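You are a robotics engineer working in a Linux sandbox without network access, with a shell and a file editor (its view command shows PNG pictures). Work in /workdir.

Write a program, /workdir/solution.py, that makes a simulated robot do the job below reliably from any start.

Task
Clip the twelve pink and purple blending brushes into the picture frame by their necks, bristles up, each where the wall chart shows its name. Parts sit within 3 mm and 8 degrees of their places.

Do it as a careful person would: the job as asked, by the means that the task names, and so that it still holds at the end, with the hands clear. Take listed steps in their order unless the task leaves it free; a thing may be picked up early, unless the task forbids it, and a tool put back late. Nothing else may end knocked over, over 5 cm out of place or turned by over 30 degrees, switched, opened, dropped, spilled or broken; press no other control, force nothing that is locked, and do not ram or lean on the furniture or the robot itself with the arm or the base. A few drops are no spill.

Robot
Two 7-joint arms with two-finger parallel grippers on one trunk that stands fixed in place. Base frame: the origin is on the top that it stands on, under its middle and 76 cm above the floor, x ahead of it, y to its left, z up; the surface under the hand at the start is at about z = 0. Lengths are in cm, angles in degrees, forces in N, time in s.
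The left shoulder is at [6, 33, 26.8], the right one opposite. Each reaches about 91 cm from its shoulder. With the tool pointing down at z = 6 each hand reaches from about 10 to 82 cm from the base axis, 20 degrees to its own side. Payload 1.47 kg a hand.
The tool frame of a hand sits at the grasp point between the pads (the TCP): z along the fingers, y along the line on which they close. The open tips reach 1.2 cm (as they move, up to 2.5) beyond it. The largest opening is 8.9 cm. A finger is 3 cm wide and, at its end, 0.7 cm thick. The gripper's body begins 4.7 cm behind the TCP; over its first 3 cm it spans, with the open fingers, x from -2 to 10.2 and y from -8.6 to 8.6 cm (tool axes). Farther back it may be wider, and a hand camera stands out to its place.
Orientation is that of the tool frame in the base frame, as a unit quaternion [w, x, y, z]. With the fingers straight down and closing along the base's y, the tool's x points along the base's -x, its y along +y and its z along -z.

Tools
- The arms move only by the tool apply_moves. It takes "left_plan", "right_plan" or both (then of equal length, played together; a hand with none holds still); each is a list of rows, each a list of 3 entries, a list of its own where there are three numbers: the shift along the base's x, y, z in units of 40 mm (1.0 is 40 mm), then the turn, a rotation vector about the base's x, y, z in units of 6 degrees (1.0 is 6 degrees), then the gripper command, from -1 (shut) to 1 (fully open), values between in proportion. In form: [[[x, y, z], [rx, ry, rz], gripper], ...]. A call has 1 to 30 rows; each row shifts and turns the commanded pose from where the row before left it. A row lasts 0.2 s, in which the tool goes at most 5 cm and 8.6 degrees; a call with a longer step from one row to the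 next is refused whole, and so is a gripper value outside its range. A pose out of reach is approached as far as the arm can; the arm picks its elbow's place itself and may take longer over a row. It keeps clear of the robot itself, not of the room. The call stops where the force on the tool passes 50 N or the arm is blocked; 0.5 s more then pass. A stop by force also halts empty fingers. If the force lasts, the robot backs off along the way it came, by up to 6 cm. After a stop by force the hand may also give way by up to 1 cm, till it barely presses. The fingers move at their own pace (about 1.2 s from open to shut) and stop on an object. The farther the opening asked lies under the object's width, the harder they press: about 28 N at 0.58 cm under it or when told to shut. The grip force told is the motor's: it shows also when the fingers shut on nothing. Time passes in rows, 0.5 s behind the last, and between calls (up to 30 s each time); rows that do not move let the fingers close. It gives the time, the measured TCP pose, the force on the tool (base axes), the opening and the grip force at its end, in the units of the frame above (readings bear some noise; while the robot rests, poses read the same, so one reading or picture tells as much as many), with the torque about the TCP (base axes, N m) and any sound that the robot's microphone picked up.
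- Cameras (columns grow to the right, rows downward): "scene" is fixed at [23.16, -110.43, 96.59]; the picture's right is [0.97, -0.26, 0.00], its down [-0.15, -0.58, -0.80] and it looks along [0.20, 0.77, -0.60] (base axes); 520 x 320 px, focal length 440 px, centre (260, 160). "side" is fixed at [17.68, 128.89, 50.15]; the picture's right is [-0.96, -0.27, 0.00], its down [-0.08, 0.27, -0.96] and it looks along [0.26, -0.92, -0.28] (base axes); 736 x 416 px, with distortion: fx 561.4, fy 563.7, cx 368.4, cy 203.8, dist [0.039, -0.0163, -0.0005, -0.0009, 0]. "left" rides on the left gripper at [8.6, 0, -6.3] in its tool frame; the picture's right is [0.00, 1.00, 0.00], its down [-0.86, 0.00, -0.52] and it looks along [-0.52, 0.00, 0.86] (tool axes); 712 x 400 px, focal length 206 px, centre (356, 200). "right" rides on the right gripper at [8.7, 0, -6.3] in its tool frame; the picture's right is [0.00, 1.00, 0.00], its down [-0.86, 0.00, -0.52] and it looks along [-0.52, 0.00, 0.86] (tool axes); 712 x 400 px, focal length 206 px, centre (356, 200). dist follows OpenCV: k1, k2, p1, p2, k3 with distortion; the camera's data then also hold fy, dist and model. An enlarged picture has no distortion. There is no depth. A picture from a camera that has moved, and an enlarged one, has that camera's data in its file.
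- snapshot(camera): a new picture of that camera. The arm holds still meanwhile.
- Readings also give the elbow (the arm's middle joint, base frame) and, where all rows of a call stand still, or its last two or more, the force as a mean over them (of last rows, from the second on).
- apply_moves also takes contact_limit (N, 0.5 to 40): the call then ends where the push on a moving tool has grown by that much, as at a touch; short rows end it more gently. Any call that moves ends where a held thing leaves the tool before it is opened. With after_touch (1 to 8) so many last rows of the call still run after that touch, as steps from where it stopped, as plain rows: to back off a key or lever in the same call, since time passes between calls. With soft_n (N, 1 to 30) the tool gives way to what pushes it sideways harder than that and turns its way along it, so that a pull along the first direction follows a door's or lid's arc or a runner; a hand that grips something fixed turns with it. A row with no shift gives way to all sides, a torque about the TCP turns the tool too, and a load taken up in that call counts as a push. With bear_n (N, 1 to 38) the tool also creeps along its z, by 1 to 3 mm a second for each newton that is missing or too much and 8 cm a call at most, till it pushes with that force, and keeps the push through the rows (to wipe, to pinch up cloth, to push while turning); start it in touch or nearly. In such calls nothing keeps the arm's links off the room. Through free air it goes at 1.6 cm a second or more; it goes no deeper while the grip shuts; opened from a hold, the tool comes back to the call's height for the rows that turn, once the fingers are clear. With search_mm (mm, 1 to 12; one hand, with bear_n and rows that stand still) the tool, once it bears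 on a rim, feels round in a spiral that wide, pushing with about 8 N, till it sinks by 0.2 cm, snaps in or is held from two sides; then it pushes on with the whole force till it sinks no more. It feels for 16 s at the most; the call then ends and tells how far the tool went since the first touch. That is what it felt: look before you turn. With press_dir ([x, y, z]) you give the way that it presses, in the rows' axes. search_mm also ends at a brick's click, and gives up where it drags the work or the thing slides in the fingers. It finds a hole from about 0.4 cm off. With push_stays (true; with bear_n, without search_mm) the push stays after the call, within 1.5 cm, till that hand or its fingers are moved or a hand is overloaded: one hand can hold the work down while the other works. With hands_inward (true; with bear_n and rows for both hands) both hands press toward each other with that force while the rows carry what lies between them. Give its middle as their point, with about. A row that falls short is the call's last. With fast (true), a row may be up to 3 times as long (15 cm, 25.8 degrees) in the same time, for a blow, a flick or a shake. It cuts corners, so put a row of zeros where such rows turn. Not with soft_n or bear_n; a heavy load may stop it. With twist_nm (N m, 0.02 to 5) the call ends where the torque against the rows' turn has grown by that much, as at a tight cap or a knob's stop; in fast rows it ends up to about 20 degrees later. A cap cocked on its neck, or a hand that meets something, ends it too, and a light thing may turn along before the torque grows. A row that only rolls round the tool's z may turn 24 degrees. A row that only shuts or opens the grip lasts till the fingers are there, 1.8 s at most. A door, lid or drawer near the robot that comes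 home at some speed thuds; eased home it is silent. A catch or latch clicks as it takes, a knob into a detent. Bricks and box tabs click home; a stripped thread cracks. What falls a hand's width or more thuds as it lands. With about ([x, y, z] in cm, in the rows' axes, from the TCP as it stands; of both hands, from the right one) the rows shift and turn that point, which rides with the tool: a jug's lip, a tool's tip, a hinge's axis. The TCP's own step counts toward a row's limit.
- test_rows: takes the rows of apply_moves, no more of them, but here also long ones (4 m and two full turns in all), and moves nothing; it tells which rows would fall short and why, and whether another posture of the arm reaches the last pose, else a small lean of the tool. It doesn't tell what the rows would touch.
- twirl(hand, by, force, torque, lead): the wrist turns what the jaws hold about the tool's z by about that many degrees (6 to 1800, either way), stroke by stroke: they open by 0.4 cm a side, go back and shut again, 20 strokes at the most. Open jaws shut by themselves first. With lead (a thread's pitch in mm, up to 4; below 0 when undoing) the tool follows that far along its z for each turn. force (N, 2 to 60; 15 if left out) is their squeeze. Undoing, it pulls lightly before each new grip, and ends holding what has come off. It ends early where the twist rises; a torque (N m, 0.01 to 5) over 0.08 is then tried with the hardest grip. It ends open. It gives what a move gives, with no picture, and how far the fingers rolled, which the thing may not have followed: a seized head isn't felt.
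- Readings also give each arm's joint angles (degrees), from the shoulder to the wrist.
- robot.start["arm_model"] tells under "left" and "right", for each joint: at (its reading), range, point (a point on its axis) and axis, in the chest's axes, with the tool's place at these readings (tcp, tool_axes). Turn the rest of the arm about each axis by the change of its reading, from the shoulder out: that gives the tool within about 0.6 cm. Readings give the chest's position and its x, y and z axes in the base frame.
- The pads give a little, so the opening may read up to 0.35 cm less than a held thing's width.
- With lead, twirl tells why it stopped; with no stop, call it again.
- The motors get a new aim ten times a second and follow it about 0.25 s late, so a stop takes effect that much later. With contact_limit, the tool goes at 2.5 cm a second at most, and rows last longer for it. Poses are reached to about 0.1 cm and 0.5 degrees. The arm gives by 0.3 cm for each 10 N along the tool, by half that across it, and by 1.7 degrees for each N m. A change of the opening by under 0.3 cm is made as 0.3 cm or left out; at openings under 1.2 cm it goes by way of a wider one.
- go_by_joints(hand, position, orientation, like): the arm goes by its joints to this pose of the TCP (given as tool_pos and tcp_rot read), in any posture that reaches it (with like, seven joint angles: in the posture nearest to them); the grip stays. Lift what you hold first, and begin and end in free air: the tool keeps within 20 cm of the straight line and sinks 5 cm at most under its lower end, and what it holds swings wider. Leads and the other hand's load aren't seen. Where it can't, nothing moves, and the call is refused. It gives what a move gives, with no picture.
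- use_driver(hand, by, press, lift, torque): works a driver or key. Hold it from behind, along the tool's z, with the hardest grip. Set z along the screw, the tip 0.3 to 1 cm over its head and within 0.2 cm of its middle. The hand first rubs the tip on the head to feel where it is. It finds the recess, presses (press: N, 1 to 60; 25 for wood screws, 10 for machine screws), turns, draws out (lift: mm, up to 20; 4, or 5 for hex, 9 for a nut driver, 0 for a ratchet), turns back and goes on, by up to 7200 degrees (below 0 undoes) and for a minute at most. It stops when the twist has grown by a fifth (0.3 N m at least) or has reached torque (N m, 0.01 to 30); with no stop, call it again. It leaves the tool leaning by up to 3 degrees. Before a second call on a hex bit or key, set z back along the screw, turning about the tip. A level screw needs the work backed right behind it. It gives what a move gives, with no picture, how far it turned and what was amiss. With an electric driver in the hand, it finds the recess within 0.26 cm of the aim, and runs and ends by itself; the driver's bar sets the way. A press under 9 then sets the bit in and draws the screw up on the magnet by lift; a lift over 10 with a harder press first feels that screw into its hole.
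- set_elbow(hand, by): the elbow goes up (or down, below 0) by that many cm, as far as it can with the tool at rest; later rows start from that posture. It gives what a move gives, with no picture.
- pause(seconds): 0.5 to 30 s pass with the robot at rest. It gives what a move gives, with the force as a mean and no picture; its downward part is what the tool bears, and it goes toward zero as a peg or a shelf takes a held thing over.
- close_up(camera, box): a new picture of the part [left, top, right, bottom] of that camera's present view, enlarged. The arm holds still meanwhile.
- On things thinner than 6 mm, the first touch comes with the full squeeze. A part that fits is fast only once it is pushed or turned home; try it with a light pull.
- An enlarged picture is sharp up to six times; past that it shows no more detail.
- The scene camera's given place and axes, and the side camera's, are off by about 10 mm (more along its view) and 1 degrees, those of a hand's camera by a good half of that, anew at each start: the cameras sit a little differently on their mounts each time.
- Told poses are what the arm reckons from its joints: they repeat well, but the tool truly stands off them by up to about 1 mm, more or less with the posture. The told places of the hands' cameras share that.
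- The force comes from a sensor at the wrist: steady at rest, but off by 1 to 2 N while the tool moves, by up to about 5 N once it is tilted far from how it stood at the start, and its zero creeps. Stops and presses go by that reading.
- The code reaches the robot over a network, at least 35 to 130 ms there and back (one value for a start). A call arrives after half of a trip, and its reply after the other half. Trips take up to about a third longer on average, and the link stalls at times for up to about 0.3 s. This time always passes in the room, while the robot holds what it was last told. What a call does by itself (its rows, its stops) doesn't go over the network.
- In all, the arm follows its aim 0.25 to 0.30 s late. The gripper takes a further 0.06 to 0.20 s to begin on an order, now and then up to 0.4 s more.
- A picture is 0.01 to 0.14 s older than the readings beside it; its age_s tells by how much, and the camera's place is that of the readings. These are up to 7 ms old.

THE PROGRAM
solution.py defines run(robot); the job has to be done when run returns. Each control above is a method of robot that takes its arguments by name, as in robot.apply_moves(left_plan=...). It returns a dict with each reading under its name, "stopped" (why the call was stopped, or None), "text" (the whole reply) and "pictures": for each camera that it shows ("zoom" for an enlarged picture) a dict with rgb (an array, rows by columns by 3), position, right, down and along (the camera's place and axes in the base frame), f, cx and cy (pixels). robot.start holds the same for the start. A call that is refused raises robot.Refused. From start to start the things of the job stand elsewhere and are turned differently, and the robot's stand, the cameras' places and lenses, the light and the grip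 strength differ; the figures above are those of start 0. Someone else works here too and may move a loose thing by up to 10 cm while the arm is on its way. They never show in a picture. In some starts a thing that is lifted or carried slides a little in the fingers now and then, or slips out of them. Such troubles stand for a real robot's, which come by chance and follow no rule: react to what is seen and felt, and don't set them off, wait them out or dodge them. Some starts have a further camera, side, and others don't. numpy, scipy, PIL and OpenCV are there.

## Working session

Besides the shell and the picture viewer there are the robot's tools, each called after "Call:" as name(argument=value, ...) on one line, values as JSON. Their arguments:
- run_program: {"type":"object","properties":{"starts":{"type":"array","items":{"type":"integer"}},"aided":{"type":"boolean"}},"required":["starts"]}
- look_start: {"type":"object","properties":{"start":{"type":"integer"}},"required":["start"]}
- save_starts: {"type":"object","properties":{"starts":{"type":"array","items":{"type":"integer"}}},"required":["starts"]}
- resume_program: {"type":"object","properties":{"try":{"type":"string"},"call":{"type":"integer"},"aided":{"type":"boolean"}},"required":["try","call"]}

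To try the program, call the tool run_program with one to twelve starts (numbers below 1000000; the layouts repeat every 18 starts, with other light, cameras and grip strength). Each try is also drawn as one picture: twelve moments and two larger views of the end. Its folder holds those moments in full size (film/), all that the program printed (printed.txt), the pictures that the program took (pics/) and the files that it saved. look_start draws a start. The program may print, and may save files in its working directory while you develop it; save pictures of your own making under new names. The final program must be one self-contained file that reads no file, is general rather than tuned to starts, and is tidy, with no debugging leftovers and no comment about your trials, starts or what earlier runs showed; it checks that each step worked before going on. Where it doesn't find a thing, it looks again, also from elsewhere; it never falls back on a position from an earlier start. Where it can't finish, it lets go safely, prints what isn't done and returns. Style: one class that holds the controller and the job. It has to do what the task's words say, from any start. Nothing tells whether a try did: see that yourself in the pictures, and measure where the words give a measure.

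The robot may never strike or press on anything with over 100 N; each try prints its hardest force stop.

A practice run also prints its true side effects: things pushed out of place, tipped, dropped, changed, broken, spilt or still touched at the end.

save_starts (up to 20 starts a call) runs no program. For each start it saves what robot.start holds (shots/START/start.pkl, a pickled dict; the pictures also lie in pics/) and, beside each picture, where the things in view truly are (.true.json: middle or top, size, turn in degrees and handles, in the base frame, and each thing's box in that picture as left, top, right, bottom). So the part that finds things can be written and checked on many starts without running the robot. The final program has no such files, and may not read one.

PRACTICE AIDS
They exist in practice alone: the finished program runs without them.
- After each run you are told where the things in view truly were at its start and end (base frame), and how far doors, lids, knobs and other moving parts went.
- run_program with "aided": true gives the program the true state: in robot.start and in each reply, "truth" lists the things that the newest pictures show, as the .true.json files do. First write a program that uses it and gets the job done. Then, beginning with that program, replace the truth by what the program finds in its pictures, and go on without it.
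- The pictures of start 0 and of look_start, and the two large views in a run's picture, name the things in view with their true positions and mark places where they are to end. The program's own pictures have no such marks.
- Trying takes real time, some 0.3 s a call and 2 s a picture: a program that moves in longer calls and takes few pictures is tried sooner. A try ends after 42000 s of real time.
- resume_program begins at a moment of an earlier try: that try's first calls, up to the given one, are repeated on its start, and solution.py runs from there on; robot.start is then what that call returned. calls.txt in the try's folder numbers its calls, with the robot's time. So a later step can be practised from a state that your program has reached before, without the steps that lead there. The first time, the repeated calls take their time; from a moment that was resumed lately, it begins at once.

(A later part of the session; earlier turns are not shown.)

```bash
cd /workdir; cat src/1_head.py src/2_control.py
```

```text
"""Clips twelve labelled blending brushes into a picture frame, in the order of the wall chart.

Lengths are in cm and angles in degrees. A pose is [x, y, z, yaw, pitch, roll]. A brush's own x runs
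along its middle line toward its head, its z the way of its bristles. A clip's own y runs from its
mouth to its back. A tool with no pitch or roll points straight down, with its camera behind it.
"""
from itertools import product
from types import SimpleNamespace

import cv2
import numpy as np
from scipy.interpolate import PchipInterpolator
from scipy.optimize import least_squares, linear_sum_assignment
from scipy.spatial.transform import Rotation

SIDE = {'left': 1, 'right': -1}
OTHER = {'left': 'right', 'right': 'left'}
DOWN = np.diag([-1.0, 1.0, -1.0])
WIDE_OPEN = 8.88
FINGER_TIP = 2.5          # how far nearly shut fingers reach past the TCP
FINGER_THICKNESS = 0.75
TIP_HEIGHT = 0.17         # height of the fingertips above what a brush lies on when it is taken
PICTURE = np.array([712, 400])
CAMERA_PLACE = np.array([8.65, 0, -6.3])
CAMERA_AXES = np.array([[0, 1, 0], [-0.856, 0, -0.517], [-0.517, 0, 0.856]]).T
CRUISE = 12.0             # heights of the TCP for an empty hand, for carrying and for a change of posture
CARRY = 8.8
HIGH = 21.0
VIEWING = (5.5, 3.5)      # how far the tool is drawn back and shifted from a grasp to see a brush steeply
LETTER = 16               # height in pixels at which lettering is compared

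# Sections of handle and neck: place along the brush, half width, half thickness, height of the middle.
HANDLE = np.array([
    [-7.40, 0.00, 0.00, 0.10], [-7.32, 0.29, 0.13, 0.09], [-7.09, 0.47, 0.24, 0.07], [-6.44, 0.70, 0.38, 0.03],
    [-5.44, 0.87, 0.53, 0.01], [-4.19, 0.95, 0.59, 0.00], [-2.94, 0.92, 0.58, 0.00], [-1.94, 0.79, 0.50, 0.00],
    [-0.94, 0.61, 0.40, 0.00], [0.06, 0.44, 0.31, 0.00], [1.26, 0.33, 0.25, 0.00], [2.46, 0.28, 0.24, 0.00],
    [3.60, 0.30, 0.25, 0.00]])
# Sections of the head: height, half length, half width.
HEAD = np.array([
    [-0.58, 0.00, 0.00], [-0.53, 0.85, 0.55], [-0.32, 1.48, 0.92], [-0.02, 1.73, 1.13], [0.19, 1.84, 1.17],
    [0.42, 1.79, 1.15], [0.65, 1.68, 1.12], [1.26, 1.72, 1.18], [1.62, 1.42, 0.98], [1.86, 0.00, 0.00]])
HEAD_MIDDLE = 5.62
BRUSH_AXIS = 0.58         # height of a lying brush's middle line
NECK = 3.1                # the place along the brush that sits in the clip
GRIP = -3.5               # the place along the brush where it is held for clipping

LEVEL = np.array([1, 1, 0, 10, 0, 0])     # how far a fit may move a brush whose height and tilt are known
FREE = np.array([1, 1, 1, 10, 10, 20])    # and one that may lie in any way

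# Grasps: the place along the brush, and the yaw and pitch of the tool against it. The first ones serve for clipping.
CLIPPING_GRASPS = [(GRIP, 180, 0), (GRIP - 0.5, 180, 0), (GRIP + 0.5, 180, 0)]
GRASPS = CLIPPING_GRASPS + list(product([1.0, 1.8, 0.0, -1.5, -4.2, -6.0, HEAD_MIDDLE], [180, 0], [0, 20, -20, 35, 50]))

# Poses of the left hand for calibrating its camera, mirrored for the right one: x, y, z, yaw, pitch.
SURVEY = [(32, 28, 22, 180, 31), (30, 28, 20, 180, 0), (28, 26, 16, 180, -25), (28, 26, 12, 180, 15),
          (32, 28, 16, 110, 0), (36, 26, 18, -105, 10)]

FRAME_INSIDE = (30.5, 25.4)
BACKING = 0.9             # height of the frame's backing
RIM = 2.0                 # height of the frame's rim
RIM_WIDTH = 6.5
# The line of a clip's tongue from its lip to its back: place across the clip, height above the backing.
TONGUE = np.array([[-0.88, 0.79], [-0.7, 0.69], [-0.45, 0.74], [-0.1, 0.86], [0.45, 0.9], [0.62, 0.87]])
MOUTH = -1.65             # where the neck comes down, across from the middle of a clip's plate
SEAT = 0.17               # where the neck sits in the clip
ON_TONGUE = 0.57          # how much higher the neck lies on top of the tongue than under it
HOLD_DOWN = 18            # newtons with which the frame is held


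def require(condition, trouble):
    if not condition:
        raise RuntimeError(trouble)


def wrap(angle):
    return (angle + 180) % 360 - 180


def difference(pose, other):
    return np.r_[pose[:3] - other[:3], wrap(pose[3:] - other[3:])]


def turn(angles):
    return Rotation.from_euler('ZYX', angles, degrees=True).as_matrix()


def pose_of(position, matrix):
    return np.r_[position, Rotation.from_matrix(matrix).as_euler('ZYX', degrees=True)]


def to_base(pose, points):
    return np.asarray(points, float) @ turn(pose[3:]).T + pose[:3]


def to_local(pose, points):
    return (np.asarray(points, float) - pose[:3]) @ turn(pose[3:])


def compose(pose, relative):
    """The pose that `relative`, given in the axes of `pose`, has in the base frame."""
    return pose_of(to_base(pose, relative[:3]), turn(pose[3:]) @ turn(relative[3:]))


def invert(pose):
    return pose_of(to_local(pose, [0, 0, 0]), turn(pose[3:]).T)


def about(pivot, angles):
    """The change of a pose that turns it about one of its own points."""
    return np.r_[pivot - turn(angles) @ pivot, angles]


def unrolled(pose):
    return np.r_[pose[:5], 0]


def raised(pose, height):
    return np.r_[pose[:2], height, pose[3:]]


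def backed(tool, distance, ahead=0.0):
    """A tool's pose drawn back along its fingers, and shifted away from its camera's side."""
    return np.r_[to_base(tool, [ahead, 0, distance]), tool[3:]]


def grid(xs, ys, z):
    """Points of a level plane, with rows along x and columns along y."""
    return np.stack(np.broadcast_arrays(np.asarray(xs, float)[:, None], np.asarray(ys, float)[None], z), -1)


def corners(xs, ys, zs):
    return np.array(list(product(xs, ys, zs)), float)


def unit(vectors):
    return vectors / np.maximum(np.linalg.norm(vectors, axis=-1, keepdims=True), 1e-9)


def half_width(along):
    head = 1.17 * np.sqrt(np.maximum(1 - ((along - HEAD_MIDDLE) / 1.85) ** 2, 0))
    return np.maximum(np.interp(along, HANDLE[:, 0], HANDLE[:, 1], 0, 0), head)


def rim_height(points):
    """The height of the frame above its backing at these points, which are given in its axes."""
    out = (np.abs(points[..., :2]) - np.array(FRAME_INSIDE) / 2).max(-1)
    return np.interp(out, [-0.1, 0, 1.6], [0, 0.35, RIM - BACKING])


def around(pose, length=7.9, width=1.6):
    """The corners of a box that holds a brush at this pose."""
    return to_base(pose, corners([-length, length], [-width, width], [-0.6, 1.9]))


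def brush_surface():
    """Points, normals and edges of a mesh of the brush in its own axes."""
    ring = np.linspace(0, 2 * np.pi, 32, endpoint=False)
    cos, sin = np.cos(ring), np.sin(ring)
    a = PchipInterpolator(np.arange(len(HANDLE)), HANDLE)(np.linspace(0.1, len(HANDLE) - 1, 60)).T[..., None]
    b = PchipInterpolator(np.arange(len(HEAD)), HEAD)(np.linspace(0.1, len(HEAD) - 1.1, 19)).T[..., None]
    parts = [np.stack(np.broadcast_arrays(a[0], a[1] * cos, a[3] + a[2] * sin), -1),
             np.stack(np.broadcast_arrays(HEAD_MIDDLE + b[1] * cos, b[2] * sin, b[0]), -1)]
    points = np.vstack(parts)
    normals = np.vstack([np.cross(np.roll(p, -1, 1) - np.roll(p, 1, 1), np.gradient(p, axis=0)) for p in parts])
    index = np.arange(points.size // 3).reshape(-1, len(ring))
    rings = np.delete(index[:-1], len(parts[0]) - 1, 0).ravel()
    edges = np.r_[np.c_[index.ravel(), np.roll(index, -1, 1).ravel()], np.c_[rings, rings + len(ring)]]
    return points.reshape(-1, 3), unit(normals).reshape(-1, 3), edges


def clip_edges():
    """Points on the edges of a clip's tongue and plate in its own axes, and the directions of these edges."""
    arc, across = np.radians(np.linspace(15, 165, 9)), np.linspace(*TONGUE[[0, -1], 0], 16)
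    lines = [np.c_[0.32 * np.cos(arc), TONGUE[0] + np.sin(arc)[:, None] * [-0.2, 0.19]],
             np.linspace([-0.27, 0.87, 0.63], [0.27, 0.87, 0.63], 6)]
    for side in (1, -1):
        lines += [np.c_[np.full(16, 0.32 * side), across, np.interp(across, *TONGUE.T)],
                  np.linspace([1.2 * side, -0.65, 0.18], [1.2 * side, 0.65, 0.18], 12)]
        lines += [np.linspace([0.5 * side, y, 0.18], [1.08 * side, y, 0.18], 5) for y in (-0.77, 0.77)]
    return np.vstack(lines), unit(np.vstack([np.gradient(line, axis=0) for line in lines]))


def frame_edge(depths):
    """Points at these distances outside the frame's inner edge, in its axes: one row for each distance."""
    share = np.linspace(-1, 1, 100)
    edge = np.r_[share + 1j, share - 1j, 1j * share + 1, 1j * share - 1]
    edge = edge.real * FRAME_INSIDE[0] / 2 + 1j * edge.imag * FRAME_INSIDE[1] / 2
    ring = edge + np.array(depths)[:, None] * np.repeat([1j, -1j, 1, -1], 100)
    return np.dstack([ring.real, ring.imag, np.zeros(ring.shape)])


SURFACE, NORMALS, EDGES = brush_surface()
CLIP_POINTS, CLIP_DIRECTIONS = clip_edges()
CELL = 0.2                # the map of the table: its step and its points
TABLE = grid(np.arange(5, 80, CELL), np.arange(-65, 65, CELL), 1.2)


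class BrushRack:
    """The controller of both arms and the job that they do."""

    def __init__(self, robot):
        self.robot = robot
        self.now = dict(robot.start)
        self.grip = {hand: WIDE_OPEN for hand in SIDE}
        self.mount = {hand: np.zeros(6) for hand in SIDE}
        self.names = []           # the name that the chart shows for each clip
        self.frame = None         # pose of the frame's inside
        self.clips = []           # poses of the clips in the frame's axes, in the chart's order
        self.free = None          # map of the distance to the nearest thing on the table
        self.brushes = []         # the brushes that lie loose
        self.clipped = {}         # the brushes that sit in their clips, by clip
        self.last_seen = {}       # the brush for each clip as it was last seen or held
        self.carried = None       # the brush in hand
        self.holder = None        # the hand that holds the frame down, and the row that it holds it for

    # ---------------------------------------------------------------- moving

    def call(self, name, **arguments):
        """Calls one of the robot's tools, keeps the readings, and makes sure that a carried brush is still there."""
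        reply = getattr(self.robot, name)(**arguments)
        self.now.update(reply)
        brush = self.carried
        if brush:
            brush.pose = compose(self.pose(brush.hand), brush.held)
            if 'left the tool' in str(reply['stopped']) or self.now[brush.hand + '_opening'] < 0.25:
                self.carried = None
                raise RuntimeError('the brush slipped out of the fingers')
        return reply

    def pose(self, hand):
        w, x, y, z = self.now[hand + '_tcp_rot']
        return pose_of(self.now[hand + '_tool_pos'], Rotation.from_quat([x, y, z, w]).as_matrix() @ DOWN)

    def row(self, hand, shift=(0, 0, 0), spin=(0, 0, 0)):
        return [[float(v) / 4 for v in shift], [float(v) / 6 for v in spin], 2 * self.grip[hand] / WIDE_OPEN - 1]

    def rows(self, hand, poses, stride, swing):
        """Rows that lead through these poses in steps of at most `stride` cm and `swing` degrees."""
        rows, here = [], self.pose(hand)
        for goal in poses:
            change = difference(goal, here)
            count = int(np.ceil(max(np.linalg.norm(change[:3]) / stride, np.abs(change[3:]).sum() / swing, 1e-6)))
            for _ in range(count):
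                after = here + change / count
                spin = Rotation.from_matrix(turn(after[3:]) @ turn(here[3:]).T).as_rotvec(degrees=True)
                rows.append(self.row(hand, after[:3] - here[:3], spin))
                here = after
        return rows

    def move(self, hand, *poses, stride=4.0, **options):
        """Goes through these poses. False if the hand was stopped or fell short."""
        rows = self.rows(hand, poses, stride, 8.0)
        for first in range(0, len(rows), 30):
            if self.call('apply_moves', **{hand + '_plan': rows[first:first + 30]}, **options)['stopped']:
                return False
        miss = np.abs(difference(poses[-1], self.pose(hand)))
        return miss[:3].max() < 0.6 and miss[3:].max() < 3

    def reaches(self, hand, *poses):
        return 'fall short' not in self.robot.test_rows(**{hand + '_plan': self.rows(hand, poses, 25, 45)})['text']

    def set_grip(self, hand, opening):
        self.grip[hand] = float(np.clip(opening, 0, WIDE_OPEN))
        self.call('apply_moves', **{hand + '_plan': [self.row(hand)]})
        return self.now[hand + '_opening']

    def rise(self, hand, height):
        pose = self.pose(hand)
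        return pose[2] > height - 0.3 or self.move(hand, raised(pose, height), stride=2.5)

    def shoulder(self, hand):
        return np.array(self.robot.start['arm_model'][hand]['point'][0][:2])

    def bearing(self, hand, place):
        x, y = place[:2] - self.shoulder(hand)
        return np.degrees(np.arctan2(y, x))

    def joint_sense(self, hand):
        return np.sign(self.robot.start['arm_model'][hand]['axis'][0][2])

    def route(self, hand, goal, height):
        """Poses that lead up to `height`, across and down to the goal, turning the way that the wrist allows."""
        start, end = (raised(pose, max(pose[2], height)) for pose in (self.pose(hand), goal))
        change, sense = difference(end, start), self.joint_sense(hand)
        wrist = self.now[hand + '_joint angles'][6] + sense * (
            self.bearing(hand, end) - self.bearing(hand, start) - change[3])
        if abs(wrist) > 185:
            change[3] += 360 * sense * np.sign(wrist)
        return [start, start + change / 2, end, goal]

    def travel(self, hand, goal, height=CRUISE):
        """Goes to a pose over the top of what lies on the table, if need be in another posture of the arm."""
        route = self.route(hand, goal, height)
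        if self.reaches(hand, *route):
            return self.move(hand, *route)
        bearing, sense = self.bearing(hand, goal), self.joint_sense(hand)
        upright = [sense * bearing, -10, 0, 130, 0, 60, np.clip(wrap(sense * (bearing - goal[3]) - 180), -170, 170)]
        x, y, z, w = Rotation.from_matrix(turn(goal[3:]) @ DOWN).as_quat().tolist()
        try:
            self.rise(hand, HIGH)
            self.call('go_by_joints', hand=hand, position=raised(goal, max(goal[2], HIGH))[:3].tolist(),
                      orientation=[w, x, y, z], like=[float(angle) for angle in upright])
        except self.robot.Refused:
            return False
        return self.reaches(hand, goal) and self.move(hand, goal)

    def park(self, hand):
        """Takes an empty hand out of the other's way."""
        self.release_frame(hand)
        place = np.r_[self.shoulder(hand) + [27, 14 * SIDE[hand]], HIGH]
        if np.linalg.norm(self.pose(hand)[:3] - place) > 2:
            self.travel(hand, np.r_[place, self.bearing(hand, place) + 180, 0, 0])

    def make_room(self, hand, place):
        """Frees this hand for work at a place, and takes the other one away if it is near."""
        self.release_frame(hand)
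        other = OTHER[hand]
        if SIDE[other] * (self.pose(other)[1] - place[1]) < (22 if self.holder else 30):
            self.park(other)

    def look_at(self, hand, place, height):
        """A picture of a place from about this far above it; None if the hand can't get there."""
        self.make_room(hand, place)
        if not (self.carried and self.carried.hand == hand):
            self.grip[hand] = WIDE_OPEN
        bearing, distance = self.bearing(hand, place), np.linalg.norm(place[:2] - self.shoulder(hand))
        reach = np.clip(distance, 31, 62)
        angles = [bearing + 180, 15 - np.degrees(np.arctan2(reach - distance, height)), 0]
        camera = np.r_[self.shoulder(hand), height] + turn([bearing, 0, 0]) @ [reach, 0, 0]
        if self.travel(hand, np.r_[camera - turn(angles) @ DOWN @ CAMERA_PLACE, angles]):
            return self.snapshot(hand)
        return None
```

```bash
cd /workdir; cat src/3_vision.py src/4_reading.py
```

```text
    # ---------------------------------------------------------------- pictures

    def view_of(self, hand, picture):
        """A picture with its camera's data and the state of its hand."""
        view = SimpleNamespace(
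            rgb=np.ascontiguousarray(picture['rgb']), f=picture['f'], centre=np.array([picture['cx'], picture['cy']]),
            position=np.array(picture['position']), axes=np.c_[picture['right'], picture['down'], picture['along']],
            tool=self.pose(hand), opening=self.now[hand + '_opening'], edges=None)
        return self.correct(view, self.mount[hand])

    @staticmethod
    def correct(view, mount):
        """Allows for how the camera sits on its mount."""
        view.position = view.position + view.axes @ mount[:3]
        view.axes = view.axes @ Rotation.from_rotvec(mount[3:], degrees=True).as_matrix()
        return view

    def snapshot(self, hand):
        return self.view_of(hand, self.call('snapshot', camera=hand)['pictures'][hand])

    def close_up(self, hand, points):
        """An enlarged picture that takes in these points."""
        tool = self.pose(hand)
        camera = SimpleNamespace(position=to_base(tool, DOWN @ CAMERA_PLACE), axes=turn(tool[3:]) @ DOWN @ CAMERA_AXES,
                                 f=206, centre=PICTURE / 2)
        pixels = self.project(self.correct(camera, self.mount[hand]), points)
        low = np.clip(pixels.min(0) - 3, 0, PICTURE - 40)
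        high = np.clip(pixels.max(0) + 3, low + 40, PICTURE)
        box = [int(value) for value in np.r_[low, high]]
        return self.view_of(hand, self.call('close_up', camera=hand, box=box)['pictures']['zoom'])

    @staticmethod
    def project(view, points):
        local = (points - view.position) @ view.axes
        return view.centre + view.f * local[..., :2] / np.maximum(local[..., 2:], 0.01)

    @staticmethod
    def pick(image, pixels):
        pixels = pixels.astype(np.float32)
        return cv2.remap(image, pixels[..., 0], pixels[..., 1], cv2.INTER_LINEAR, borderMode=cv2.BORDER_REPLICATE)

    def sample(self, view, points):
        """The colours that a view shows at a two-dimensional array of points."""
        return self.pick(view.rgb.astype(np.float32), self.project(view, points))

    def visible(self, view, points, margin=0.0):
        """Which points lie within the picture and not behind the gripper."""
        pixels = self.project(view, points)
        inside = ((pixels > 2) & (pixels < np.array(view.rgb.shape[1::-1]) - 3)).all(-1)
        eye = to_local(view.tool, view.position)
        ray = to_local(view.tool, points) - eye
        ahead = np.maximum(ray[..., 0], 1e-3)
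        near = (-1.5 - eye[0]) / ahead
        height, across = eye[2] + near * ray[..., 2], np.abs(eye[1] + near * ray[..., 1])
        tip = np.interp(view.opening, [2.5, 5, WIDE_OPEN], [FINGER_TIP, 2.25, 1.2]) + margin
        far = np.minimum(np.minimum((1.5 - eye[0]) / ahead, (eye[2] + tip) / np.maximum(-ray[..., 2], 1e-3)), 1)
        between = np.abs(eye[1] + far * ray[..., 1]) < view.opening / 2 - margin
        beside = across > view.opening / 2 + 1.3 + 1.2 * (height + tip) + margin
        return inside & ((near > 1) | (height < -tip) | ((between | beside) & (height < 3.2)))

    @staticmethod
    def tints(image, blur):
        """Logarithms of the colours, with hue weighed above brightness so that shadows count for little."""
        logs = np.log(cv2.GaussianBlur(image.astype(np.float32), (0, 0), blur) + 12)
        grey = logs.mean(-1, keepdims=True)
        return 0.58 * grey + 1.6 * (logs - grey)

    def edge_field(self, image, blur, faint):
        """Thin edges as complex numbers of up to unit size, whose angle is twice that of their normal."""
        tints = self.tints(image, blur)
        field = (((cv2.Sobel(tints, -1, 1, 0) + 1j * cv2.Sobel(tints, -1, 0, 1)) / 8) ** 2).sum(-1)
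        size, angle = np.abs(field).astype(np.float32), np.angle(field) / 2
        pixels = np.dstack(np.indices(size.shape)[::-1])
        step = np.dstack([np.cos(angle), np.sin(angle)])
        crest = (size >= self.pick(size, pixels + step)) & (size >= self.pick(size, pixels - step))
        field = crest * field / (size + faint ** 2)
        return np.dstack([field.real, field.imag]).astype(np.float32)

    # ---------------------------------------------------------------- camera mounts

    def features(self, view):
        """Keypoints of the table in a view: their places, their rays in the camera's axes, their descriptors."""
        height, scale = view.position[2] - 1, 9
        span = np.arange(-1.5 * height, 1.5 * height, 1 / scale)
        points = grid(view.position[0] + span, view.position[1] + span, 1.0)
        mask = self.visible(view, points, 0.5) & (np.linalg.norm(points - view.position, axis=-1) < 1.9 * height)
        grey = self.sample(view, points).mean(-1).astype(np.uint8)
        sift = cv2.SIFT_create(1200, contrastThreshold=0.02, enable_precise_upscale=True)
        keys, descriptors = sift.detectAndCompute(grey, mask.astype(np.uint8))
        if len(keys) < 2:
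            return None
        places = points[0, 0] + np.array([[key.pt[1], key.pt[0], 0] for key in keys]) / scale
        return places, unit((places - view.position) @ view.axes), descriptors

    def solve_mount(self, views):
        """The shift and turn of the camera that make the rays of matching keypoints meet; None if too few do."""
        features = [self.features(view) for view in views]
        pairs = []
        for i, j in product(range(len(views)), repeat=2):
            if j < i and features[i] and features[j] and np.linalg.norm(views[i].position - views[j].position) > 3:
                (places, rays, a), (others, other_rays, b) = features[i], features[j]
                unlike = (a ** 2).sum(1)[:, None] + (b ** 2).sum(1) - 2 * a @ b.T
                unlike[np.linalg.norm(places[:, None] - others, axis=-1) > 5] = 1e6
                best, (first, second) = unlike.argmin(1), np.sort(unlike, 1)[:, :2].T
                mutual = unlike.argmin(0)[best] == np.arange(len(best))
                pairs += [(i, j, rays[k], other_rays[best[k]])
                          for k in np.flatnonzero(mutual & (first < 0.56 * second) & (first < 260 ** 2))]
        if len(pairs) < 100:
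            return None
        i, j, rays, other_rays = map(np.array, zip(*pairs))
        axes, positions = np.array([view.axes for view in views]), np.array([view.position for view in views])

        def misses(mount):
            turned = axes @ Rotation.from_rotvec(mount[3:], degrees=True).as_matrix()
            places = positions + axes @ mount[:3]
            a, b = np.einsum('nij,nj->ni', turned[i], rays), np.einsum('nij,nj->ni', turned[j], other_rays)
            base = places[j] - places[i]
            spread = np.sqrt((np.cross(a, base) ** 2 + np.cross(b, base) ** 2).sum(1))
            return np.r_[206 * (np.cross(a, b) * base).sum(1) / spread, 0.5 * mount]

        mount = np.zeros(6)
        for pixels in (3, 1, 0.4):
            mount = least_squares(misses, mount, loss='cauchy', f_scale=pixels).x
        return mount if (np.abs(misses(mount)) < 1).sum() > max(100, len(pairs) / 2) else None

    # ---------------------------------------------------------------- finding brushes

    def outline(self, view, pose):
        """Points and normals, in the brush's axes, of the outline that a brush at this pose shows."""
        eye = to_local(pose, view.position)
        facing = ((SURFACE - eye) * NORMALS).sum(1)
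        a, b = EDGES[facing[EDGES[:, 0]] * facing[EDGES[:, 1]] < 0].T
        share = (facing[a] / (facing[a] - facing[b]))[:, None]
        points = SURFACE[a] + share * (SURFACE[b] - SURFACE[a])
        normals = NORMALS[a] + share * (NORMALS[b] - NORMALS[a])
        line = points[:, None] + unit(eye - points)[:, None] * np.arange(-2.4, 2.5, 0.4)[:, None]
        inside = (np.hypot((line[..., 0] - HEAD_MIDDLE) / 1.62, line[..., 1] / 1.04) < 1) & (
            np.abs(line[..., 2] - 0.72) < 0.75)
        keep = np.flatnonzero(~inside.any(1) & self.visible(view, to_base(pose, points), 0.04))
        keep = keep[np.unique(np.round(points[keep] / 0.16), axis=0, return_index=True)[1]]
        return points[keep], normals[keep]

    def edge_support(self, view, poses, points, normals, coarse):
        """For each of these poses, how well each outline point lies on an edge that runs its way."""
        if view.edges is None:
            scale = view.f / np.linalg.norm(poses[0, :3] - view.position)
            field = self.edge_field(view.rgb, max(0.9, 0.04 * scale), 0.3 / max(scale, 10))
            view.edges = [cv2.GaussianBlur(field, (0, 0), blur) * blur * 2.5
                          for blur in (max(0.9, 0.05 * scale), max(1.1, 0.11 * scale))]
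        turns = turn(poses[:, 3:]).transpose(0, 2, 1)
        found = self.pick(view.edges[coarse], self.project(view, points @ turns + poses[:, None, :3]))
        x, y = np.moveaxis(unit((normals @ turns @ view.axes)[..., :2]), -1, 0)
        return np.clip(found[..., 0] * (x * x - y * y) + found[..., 1] * 2 * x * y, -0.3, 1)

    def scan(self, views, pose, changes):
        """Of these shifts (along, across, up) and turns of a brush's pose, the one that the views support best."""
        poses = np.c_[to_base(unrolled(pose), changes[:, :3]), pose[3:] + changes[:, 3:]]
        score = np.zeros(len(poses))
        for view in views:
            points, normals = self.outline(view, pose)
            if len(points):
                score += self.edge_support(view, poses, points, normals, True) @ (1 + 1.5 * np.abs(normals[:, 0]))
        return poses[score.argmax()]

    def fit(self, views, pose, freedom):
        """Draws a brush's outline onto the edges in the views. Gives the pose and the share of it on edges.

        freedom tells how far the pose may plausibly move: along, across, up, and in yaw, pitch and roll.
        """
        tints = [self.tints(view.rgb, max(0.8, 0.025 * view.f / np.linalg.norm(pose[:3] - view.position)))
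                 for view in views]
        moved, steps = np.zeros(6), np.linspace(-1, 1, 21)
        tuft = 0.4 if freedom[5] else 0.01       # tufts differ in size, so they count only for the roll
        for reach in (0.3, 0.22, 0.16, 0.12, 0.12):
            rows, offsets, weights = [], [], []
            for view, image in zip(views, tints):
                points, normals = self.outline(view, pose)
                if len(points) < 20:
                    return pose, 0.0
                line = to_base(pose, points[:, None] + normals[:, None] * (reach * steps)[:, None])
                slope = np.gradient(self.pick(image, self.project(view, line)), axis=1) * 10 / reach
                pinker_inside = slope[..., 1] > np.minimum(slope[..., 0], slope[..., 2])
                strength = np.linalg.norm(slope, axis=-1) * np.where(pinker_inside | (points[:, :1] > 3.7), 1, 0.4)
                crest = (strength > np.roll(strength, 1, 1)) & (strength >= np.roll(strength, -1, 1))
                merit = crest * strength / (strength + 1) * np.exp(-1.5 * steps ** 2) * (np.abs(steps) < 1)
                points, normals = np.array([points, normals]) @ turn([0, 0, pose[5]]).T
                rows.append(np.c_[normals, np.radians(np.cross(points, normals)[:, ::-1])])
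                offsets.append(reach * steps[merit.argmax(1)])
                weights.append(np.minimum(merit.max(1), 0.4) * np.where(points[:, 0] > 3.65, tuft, 1))
            rows, offsets, weights = np.vstack(rows), np.concatenate(offsets), np.concatenate(weights)
            change, stiffness = np.zeros(6), (0.1 / np.maximum(freedom, 1e-4)) ** 2
            for _ in range(4):
                weighted = rows.T * weights / (1 + ((offsets - rows @ change) / (0.35 * reach)) ** 2)
                change = np.linalg.solve(weighted @ rows + np.diag(stiffness), weighted @ offsets - stiffness * moved)
            pose, moved = np.r_[to_base(unrolled(pose), change[:3]), pose[3:] + change[3:]], moved + change
        return pose, np.mean([self.quality(view, pose) for view in views])

    def quality(self, view, pose):
        """How well a brush at this pose lies on a view's edges, where its worst parts count most."""
        points, normals = self.outline(view, pose)
        if len(points) < 20:
            return 0.0
        support = self.edge_support(view, pose[None], points, normals, False)[0]
        left = np.cross(to_local(pose, view.position) - points, normals)[:, 0] > 0
        part = np.digitize(points[:, 0], [-6.7, -1, 3.65]) * 2 + (left & (points[:, 0] > -6.7))
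        shares = np.array([support[part == k].mean() for k in range(8) if (part == k).sum() > 3])
        return float(np.exp(np.log(np.maximum(shares, 0.03)).mean()) * min(len(shares) / 6, 1))

    def fit_level(self, view, pose):
        """Refines the place and yaw of a brush."""
        changes = np.array(list(product(np.arange(-0.9, 1, 0.15), np.arange(-0.36, 0.4, 0.12), [0],
                                        np.arange(-3.0, 3.1, 1.0), [0], [0])))
        return self.fit([view], self.scan([view], pose, changes), LEVEL)

    def colour(self, view, pose):
        """The colour of a brush's neck, as logarithms against what lies around it."""
        pose = unrolled(pose)
        neck = self.sample(view, to_base(pose, grid(np.linspace(-0.5, 2, 12), [-0.12, 0, 0.12], 0.0)))
        near = self.sample(view, to_base(pose, grid(np.arange(-12, 12.5), np.arange(-8, 8.5), 0.0))).reshape(-1, 3)
        low, high = np.percentile(near.sum(1), [55, 90])
        white = np.median(near[(near.sum(1) >= low) & (near.sum(1) <= high)], 0)
        return np.log(np.median(neck, (0, 1)) / white + 0.05)

    def brushes_in(self, view, middle, radius):
        """The pink and purple brushes that a view shows lying within a square about `middle`."""
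        scale = 5
        span = np.arange(-radius - 8, radius + 8, 0.5 / scale)
        points = grid(middle[0] + span, middle[1] + span, 1.0)
        field = self.edge_field(self.sample(view, points), 1.0, 0.03) * self.visible(view, points, 0.2)[..., None]
        field = cv2.GaussianBlur(field, (0, 0), 1.1)[::2, ::2] * 2.76
        along = np.r_[np.arange(-7.4, -6.9, 0.1), np.arange(-6.8, 3.5, 0.2)]
        slope = np.gradient(half_width(along), along)
        edge = np.r_[half_width(along) + 1j * along, -half_width(along) + 1j * along]
        normals = np.r_[1 - 1j * slope, -1 - 1j * slope]
        weights = np.where(edge.imag > -0.5, 1.5, 1.0)
        best, heading = np.zeros(field.shape[:2], np.float32), np.zeros(field.shape[:2])
        for yaw in range(0, 360, 3):
            spin = np.exp(-1j * np.radians(yaw))
            cells = np.round(edge * spin * scale) + 8 * scale * (1 + 1j)
            kernel = np.zeros((16 * scale + 1,) * 2, np.complex64)
            np.add.at(kernel, (cells.imag.astype(int), cells.real.astype(int)),
                      (normals * spin / np.abs(normals)) ** 2 * weights / weights.sum())
            score = sum(cv2.filter2D(field[..., k], -1, part, borderType=cv2.BORDER_CONSTANT)
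                        for k, part in enumerate((kernel.real, kernel.imag)))
            heading[score > best] = yaw
            best = np.maximum(best, score)
        peaks = np.argwhere((best == cv2.dilate(best, np.ones((5, 5), np.uint8))) & (best > 0.33))
        found = []
        for i, j in sorted(peaks, key=lambda peak: -best[tuple(peak)])[:120]:
            place = points[2 * i, 2 * j]
            height = self.floor_at(place) + BRUSH_AXIS
            place = view.position + (place - view.position) * (view.position[2] - height) / (view.position - place)[2]
            pose = np.r_[place, heading[i, j], 0, 0]
            if np.abs(pose[:2] - middle[:2]).max() > radius or any(
                    b.quality > 0.5 and self.overlap(pose, b.pose) for b in found):
                continue
            if self.is_coloured(self.colour(view, pose)):
                pose, quality = self.fit_level(view, pose)
                colour = self.colour(view, pose)
                if quality > 0.3 and self.is_coloured(colour):
                    found.append(SimpleNamespace(pose=pose, quality=quality, colour=colour, reading=None, failed=[]))
        found.sort(key=lambda brush: -brush.quality)
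        return [b for k, b in enumerate(found) if not any(self.overlap(b.pose, a.pose) for a in found[:k])]

    @staticmethod
    def is_coloured(colour):
        """Tells a brush's neck from the black frame, the labels and shadows."""
        return colour.max() > -0.25 or np.ptp(colour) > 0.4

    @staticmethod
    def overlap(pose, other):
        """Whether two poses would put brushes largely in the same room."""
        x, y, _ = to_local(unrolled(other), to_base(pose, corners(np.linspace(-7, 7, 15), [0], [0]))).T
        return (np.abs(y) < np.where(np.abs(x) < 7.45, half_width(x) + 0.45, 0)).mean() > 0.35


    # ---------------------------------------------------------------- chart and labels

    def printed_area(self, view):
        """Points on the rays through the corners of the largest printed area in a view."""
        pixels = np.dstack(np.indices(view.rgb.shape[:2])[::-1])
        rays = np.dstack([(pixels - view.centre) / view.f, np.ones(pixels.shape[:2])]) @ view.axes.T
        points = view.position + 25 * rays
        grey = cv2.GaussianBlur(view.rgb.min(-1).astype(np.float32), (0, 0), 0.8)
        ink = grey < 0.9 * cv2.morphologyEx(grey, cv2.MORPH_CLOSE, np.ones((9, 9), np.uint8))
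        ink = (ink & self.visible(view, points, 0.3)).astype(np.uint8)
        lines = cv2.morphologyEx(ink, cv2.MORPH_OPEN, np.ones((1, 51), np.uint8))
        ink[cv2.dilate(lines, np.ones((5, 25), np.uint8)) > 0] = 0
        for step, size in ((cv2.MORPH_CLOSE, 21), (cv2.MORPH_OPEN, 31)):
            ink = cv2.morphologyEx(ink, step, np.ones((size, size), np.uint8))
        count, _, stats, _ = cv2.connectedComponentsWithStats(ink)
        if count < 2:
            return None
        left, top, width, height, _ = stats[1 + stats[1:, 4].argmax()]
        low, high = np.maximum([left - 10, top - 10], 0), np.minimum([left + width + 10, top + height + 10], PICTURE - 1)
        return points[[low[1], high[1]], [low[0], high[0]]]

    @staticmethod
    def chart_cells(view):
        """Upright pictures of the chart's twelve cells in reading order; None unless all of them show."""
        image = np.ascontiguousarray(view.rgb[::-1, ::-1])
        grey = cv2.GaussianBlur(image.mean(-1).astype(np.float32), (0, 0), 0.7)
        shade = grey / np.maximum(cv2.morphologyEx(grey, cv2.MORPH_CLOSE, np.ones((7, 7), np.uint8)), 1)
        for level in (0.9, 0.93, 0.86, 0.95, 0.8):
            count, labels, stats, _ = cv2.connectedComponentsWithStats((shade > level).astype(np.uint8), None, 4)
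            quads = []
            for k in np.flatnonzero((stats[:, 4] > 2500) & (stats[:, 3] > 1.4 * stats[:, 2])):
                hull = cv2.convexHull(np.argwhere(labels == k)[:, ::-1].astype(np.float32))[:, 0]
                quad = hull[(hull @ np.array([[-1, 1, 1, -1], [-1, -1, 1, 1]])).argmax(0)]
                whole = (quad > 1).all() and (quad < PICTURE - 2).all()
                if k and whole and cv2.contourArea(quad) > 0.88 * cv2.contourArea(hull):
                    quads.append(quad)
            areas = np.array([cv2.contourArea(quad) for quad in quads])
            if len(quads) == 12 and areas.min() > 0.5 * areas.max():
                quads.sort(key=lambda quad: quad[:, 1].mean())
                quads = [q for row in (quads[:6], quads[6:]) for q in sorted(row, key=lambda quad: quad[:, 0].mean())]
                flat = np.float32([[3, 3], [157, 3], [157, 357], [3, 357]])
                return [cv2.warpPerspective(image, cv2.getPerspectiveTransform(quad, flat), (160, 360),
                                            flags=cv2.INTER_CUBIC).astype(np.float32) for quad in quads]
        return None

    @staticmethod
    def trimmed(ink):
        """One line of lettering, cut to its letters and scaled to a standard height."""
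        rows = np.flatnonzero(ink.mean(1) > 0.35 * np.percentile(ink.mean(1), 80))
        ink = ink[rows[0]:rows[-1] + 1]
        columns = np.flatnonzero(ink.max(0) > 0.5)
        if len(columns) < 2:
            return np.zeros((LETTER, LETTER), np.float32)
        ink = ink[:, columns[0]:columns[-1] + 1]
        return cv2.resize(ink, (max(round(ink.shape[1] * LETTER / len(ink)), 1), LETTER), interpolation=cv2.INTER_AREA)

    def name_in(self, cell):
        """The name in a cell of the chart, set in one line."""
        white = np.median(np.r_[cell[20:220, 15:40], cell[20:220, 120:145]], (0, 1))
        dark = 1 - (cell / white).max(-1)[238:355, 4:156]
        ink = np.clip(dark / np.percentile(dark, 97), 0, 1)
        bands = np.flatnonzero(np.diff(np.r_[0, (ink[:, 6:-6] > 0.6).sum(1) > 5, 0])).reshape(-1, 2)
        parts = []
        for top, bottom in bands[bands[:, 1] - bands[:, 0] > 10]:
            parts += [self.trimmed(ink[top:bottom]), np.zeros((LETTER, LETTER // 2), np.float32)]
        return np.hstack(parts[:-1]) if parts else None

    def lettering(self, view, pose):
        """The band along a brush's handle that has the most upright strokes, which is its label's lettering."""
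        along, across = np.meshgrid(np.arange(-7.4, 0.4, 0.02), np.arange(0.7, -0.71, -0.02))
        width, thickness, middle = (np.interp(along, HANDLE[:, 0], HANDLE[:, k]) for k in (1, 2, 3))
        height = middle + thickness * np.sqrt(np.maximum(1 - (across / width) ** 2, 0))
        image = cv2.GaussianBlur(self.sample(view, to_base(pose, np.dstack([along, across, height]))), (0, 0), 0.6)
        ink = cv2.morphologyEx(image, cv2.MORPH_TOPHAT, np.ones((1, 25), np.uint8)).min(-1) * (np.abs(across) < width)
        rows, columns = np.indices(ink.shape)
        options = [self.pick(ink, np.dstack([columns, rows + lean * (columns - 170)]))
                   for lean in np.arange(-0.07, 0.071, 0.01)]
        strokes = np.array([np.sqrt(np.abs(np.diff(option)) + 0.5).mean(1) for option in options])
        sums = np.cumsum(strokes, 1)
        merits = [(2 * (sums[:, 3 + size:-3] - sums[:, 3:-3 - size]) - (sums[:, 6 + size:] - sums[:, :-6 - size])
                   - (size - 6) * np.percentile(strokes, 20)) / np.sqrt(size) for size in range(18, 27)]
        size = int(np.argmax([merit.max() for merit in merits]))
        option, top = np.unravel_index(merits[size].argmax(), merits[size].shape)
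        band = options[option][top + 4:top + 22 + size]
        return cv2.resize(band, (round(band.shape[1] * LETTER / len(band)), LETTER), interpolation=cv2.INTER_AREA)

    @staticmethod
    def likeness(label, name):
        """How well a name shows in a line of lettering, up to 1, with the widths of its letters left free."""
        def columns(line):
            line = cv2.GaussianBlur(np.pad(line, ((0, 0), (6, 6))), (0, 0), 1.0)
            patches = np.vstack([line[:, k:k + line.shape[1] - 8] for k in range(0, 9, 2)]).T
            patches = patches - patches.mean(1, keepdims=True)
            size = np.linalg.norm(patches, axis=1, keepdims=True)
            return patches / np.hypot(size, 0.1 * np.percentile(size, 80) + 1e-6)

        alike = columns(name) @ columns(label).T
        straight, stayed = np.zeros(alike.shape[1]), np.zeros(alike.shape[1])
        for row in alike:
            before = np.r_[-1e3, -1e3, np.maximum(straight, stayed)]
            straight, stayed = row + np.maximum(before[1:-1], before[:-2] - 0.4), row + straight - 0.4
        return straight.max() / len(alike)

    # ---------------------------------------------------------------- frame and table

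    def top_view(self, views):
        """A map of the table, each point taken from the view that sees it most steeply, as shares of its white."""
        image, steepest = np.zeros(TABLE.shape, np.float32), np.zeros(TABLE.shape[:2])
        for view in views:
            steep = -unit(TABLE - view.position)[..., 2] * self.visible(view, TABLE, 0.4)
            colours = self.sample(view, TABLE)
            seen = colours[steep > 0.6]
            white = np.median(seen[seen.sum(1) >= np.percentile(seen.sum(1), 50)], 0)
            take = steep > np.maximum(steepest, 0.5)
            image[take], steepest[take] = colours[take] / white, steep[take]
        return image

    def frame_in(self, view):
        """The rough pose of the frame's inside, a light rectangle ringed by black, in a view from high up."""
        top = self.top_view([view]).max(-1)
        light = np.where(top > 0, np.clip(6 * top - 2.7, -1, 1), 0).astype(np.float32)
        depths = np.array([-0.7, -0.4, -0.15, 0.15, 0.4, 0.7])
        best = (-np.inf, None)
        for yaw in range(-44, 45, 2):
            cells = np.round(frame_edge(depths) @ turn([yaw, 0, 0]).T / CELL).astype(int) + 110
            kernel = np.zeros((221, 221), np.float32)
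            np.add.at(kernel, (cells[..., 0], cells[..., 1]), -np.sign(depths)[:, None])
            score = cv2.filter2D(light, -1, kernel, borderType=cv2.BORDER_CONSTANT)
            if score.max() > best[0]:
                best = (score.max(), np.r_[TABLE[np.unravel_index(score.argmax(), score.shape)][:2], BACKING, yaw, 0, 0])
        return best[1]

    def fit_frame(self, view, frame):
        """Draws the frame's inner edge to where a view turns from light to black. None if it doesn't lie there."""
        depths = np.array([0.05, 0.15, 0.35, 0.7, 1.2])
        ring = frame_edge(np.r_[-depths, depths]) + [0, 0, 0.1]
        ring = ring[:, self.visible(view, to_base(frame, ring), 0.4).all(0)]
        if ring.shape[1] < 200:
            return None
        image = np.log(cv2.GaussianBlur(view.rgb.max(-1).astype(np.float32), (0, 0), 0.6) + 12)

        def contrast(pose):
            inside, outside = np.split(self.pick(image, self.project(view, to_base(pose, ring))), 2)
            return np.clip(inside - outside, -0.3, 0.8).mean(1)

        steps = np.array(list(product([0, -1, 1], [0, -1, 1], [0], [0, -4, 4], [0], [0])))
        for step in np.repeat([0.3, 0.1, 0.03], 4):
            frame = max(frame + step * steps, key=lambda pose: contrast(pose).sum())
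        return frame if contrast(frame)[2] > 0.5 else None

    def room_in(self, top):
        """A map of how far each point of the table is from anything that lies on it or wasn't seen."""
        tints = self.tints(200 * top, 1.0)
        slope = np.linalg.norm(np.dstack(np.gradient(tints, axis=(0, 1))), axis=-1)
        bare = (slope < 0.04) & (top.min(-1) > 0.55) & (np.ptp(top, axis=-1) < 0.15)
        bare[[0, -1]] = bare[:, [0, -1]] = False
        return cv2.distanceTransform(bare.astype(np.uint8), cv2.DIST_L2, 5) * CELL

    def floor_at(self, place):
        """The height of what a brush lies on at this place."""
        inside = self.frame is not None and (
            np.abs(to_local(self.frame, place)[:2]) < np.array(FRAME_INSIDE) / 2).all()
        return BACKING if inside else 0.0

    def clip_near(self, view, pose, radius):
        """The pose of the clip that a view shows near this one, and the share of its edges that show."""
        normals = unit(np.cross(CLIP_DIRECTIONS, CLIP_POINTS - to_local(pose, view.position)))
        for reach, step, yaws in ((radius, 0.06, [0]), (0.08, 0.02, np.arange(-4, 4.1, 0.5))):
            span = np.arange(-reach, reach + step / 2, step)
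            poses = pose + np.array(list(product(span, span, [0], yaws, [0], [0])))
            scores = self.edge_support(view, poses, CLIP_POINTS, normals, len(yaws) == 1).mean(1)
            pose = poses[scores.argmax()]
        return pose, scores.max()

    def clips_in(self, view, x):
        """The poses, in the frame's axes, of the clips that a view shows in a row about x, from left to right."""
        found = [self.clip_near(view, compose(self.frame, np.array([x, y, 0, 0, 0, 0])), 1.2) for y in range(-11, 12)]
        clips = []
        for pose, score in sorted(found, key=lambda clip: -clip[1]):
            clip = compose(invert(self.frame), pose)
            if score > 0.4 and all(abs(clip[1] - other[1]) > 2.5 for other in clips):
                clips.append(clip)
        return sorted(clips, key=lambda clip: -clip[1])
```

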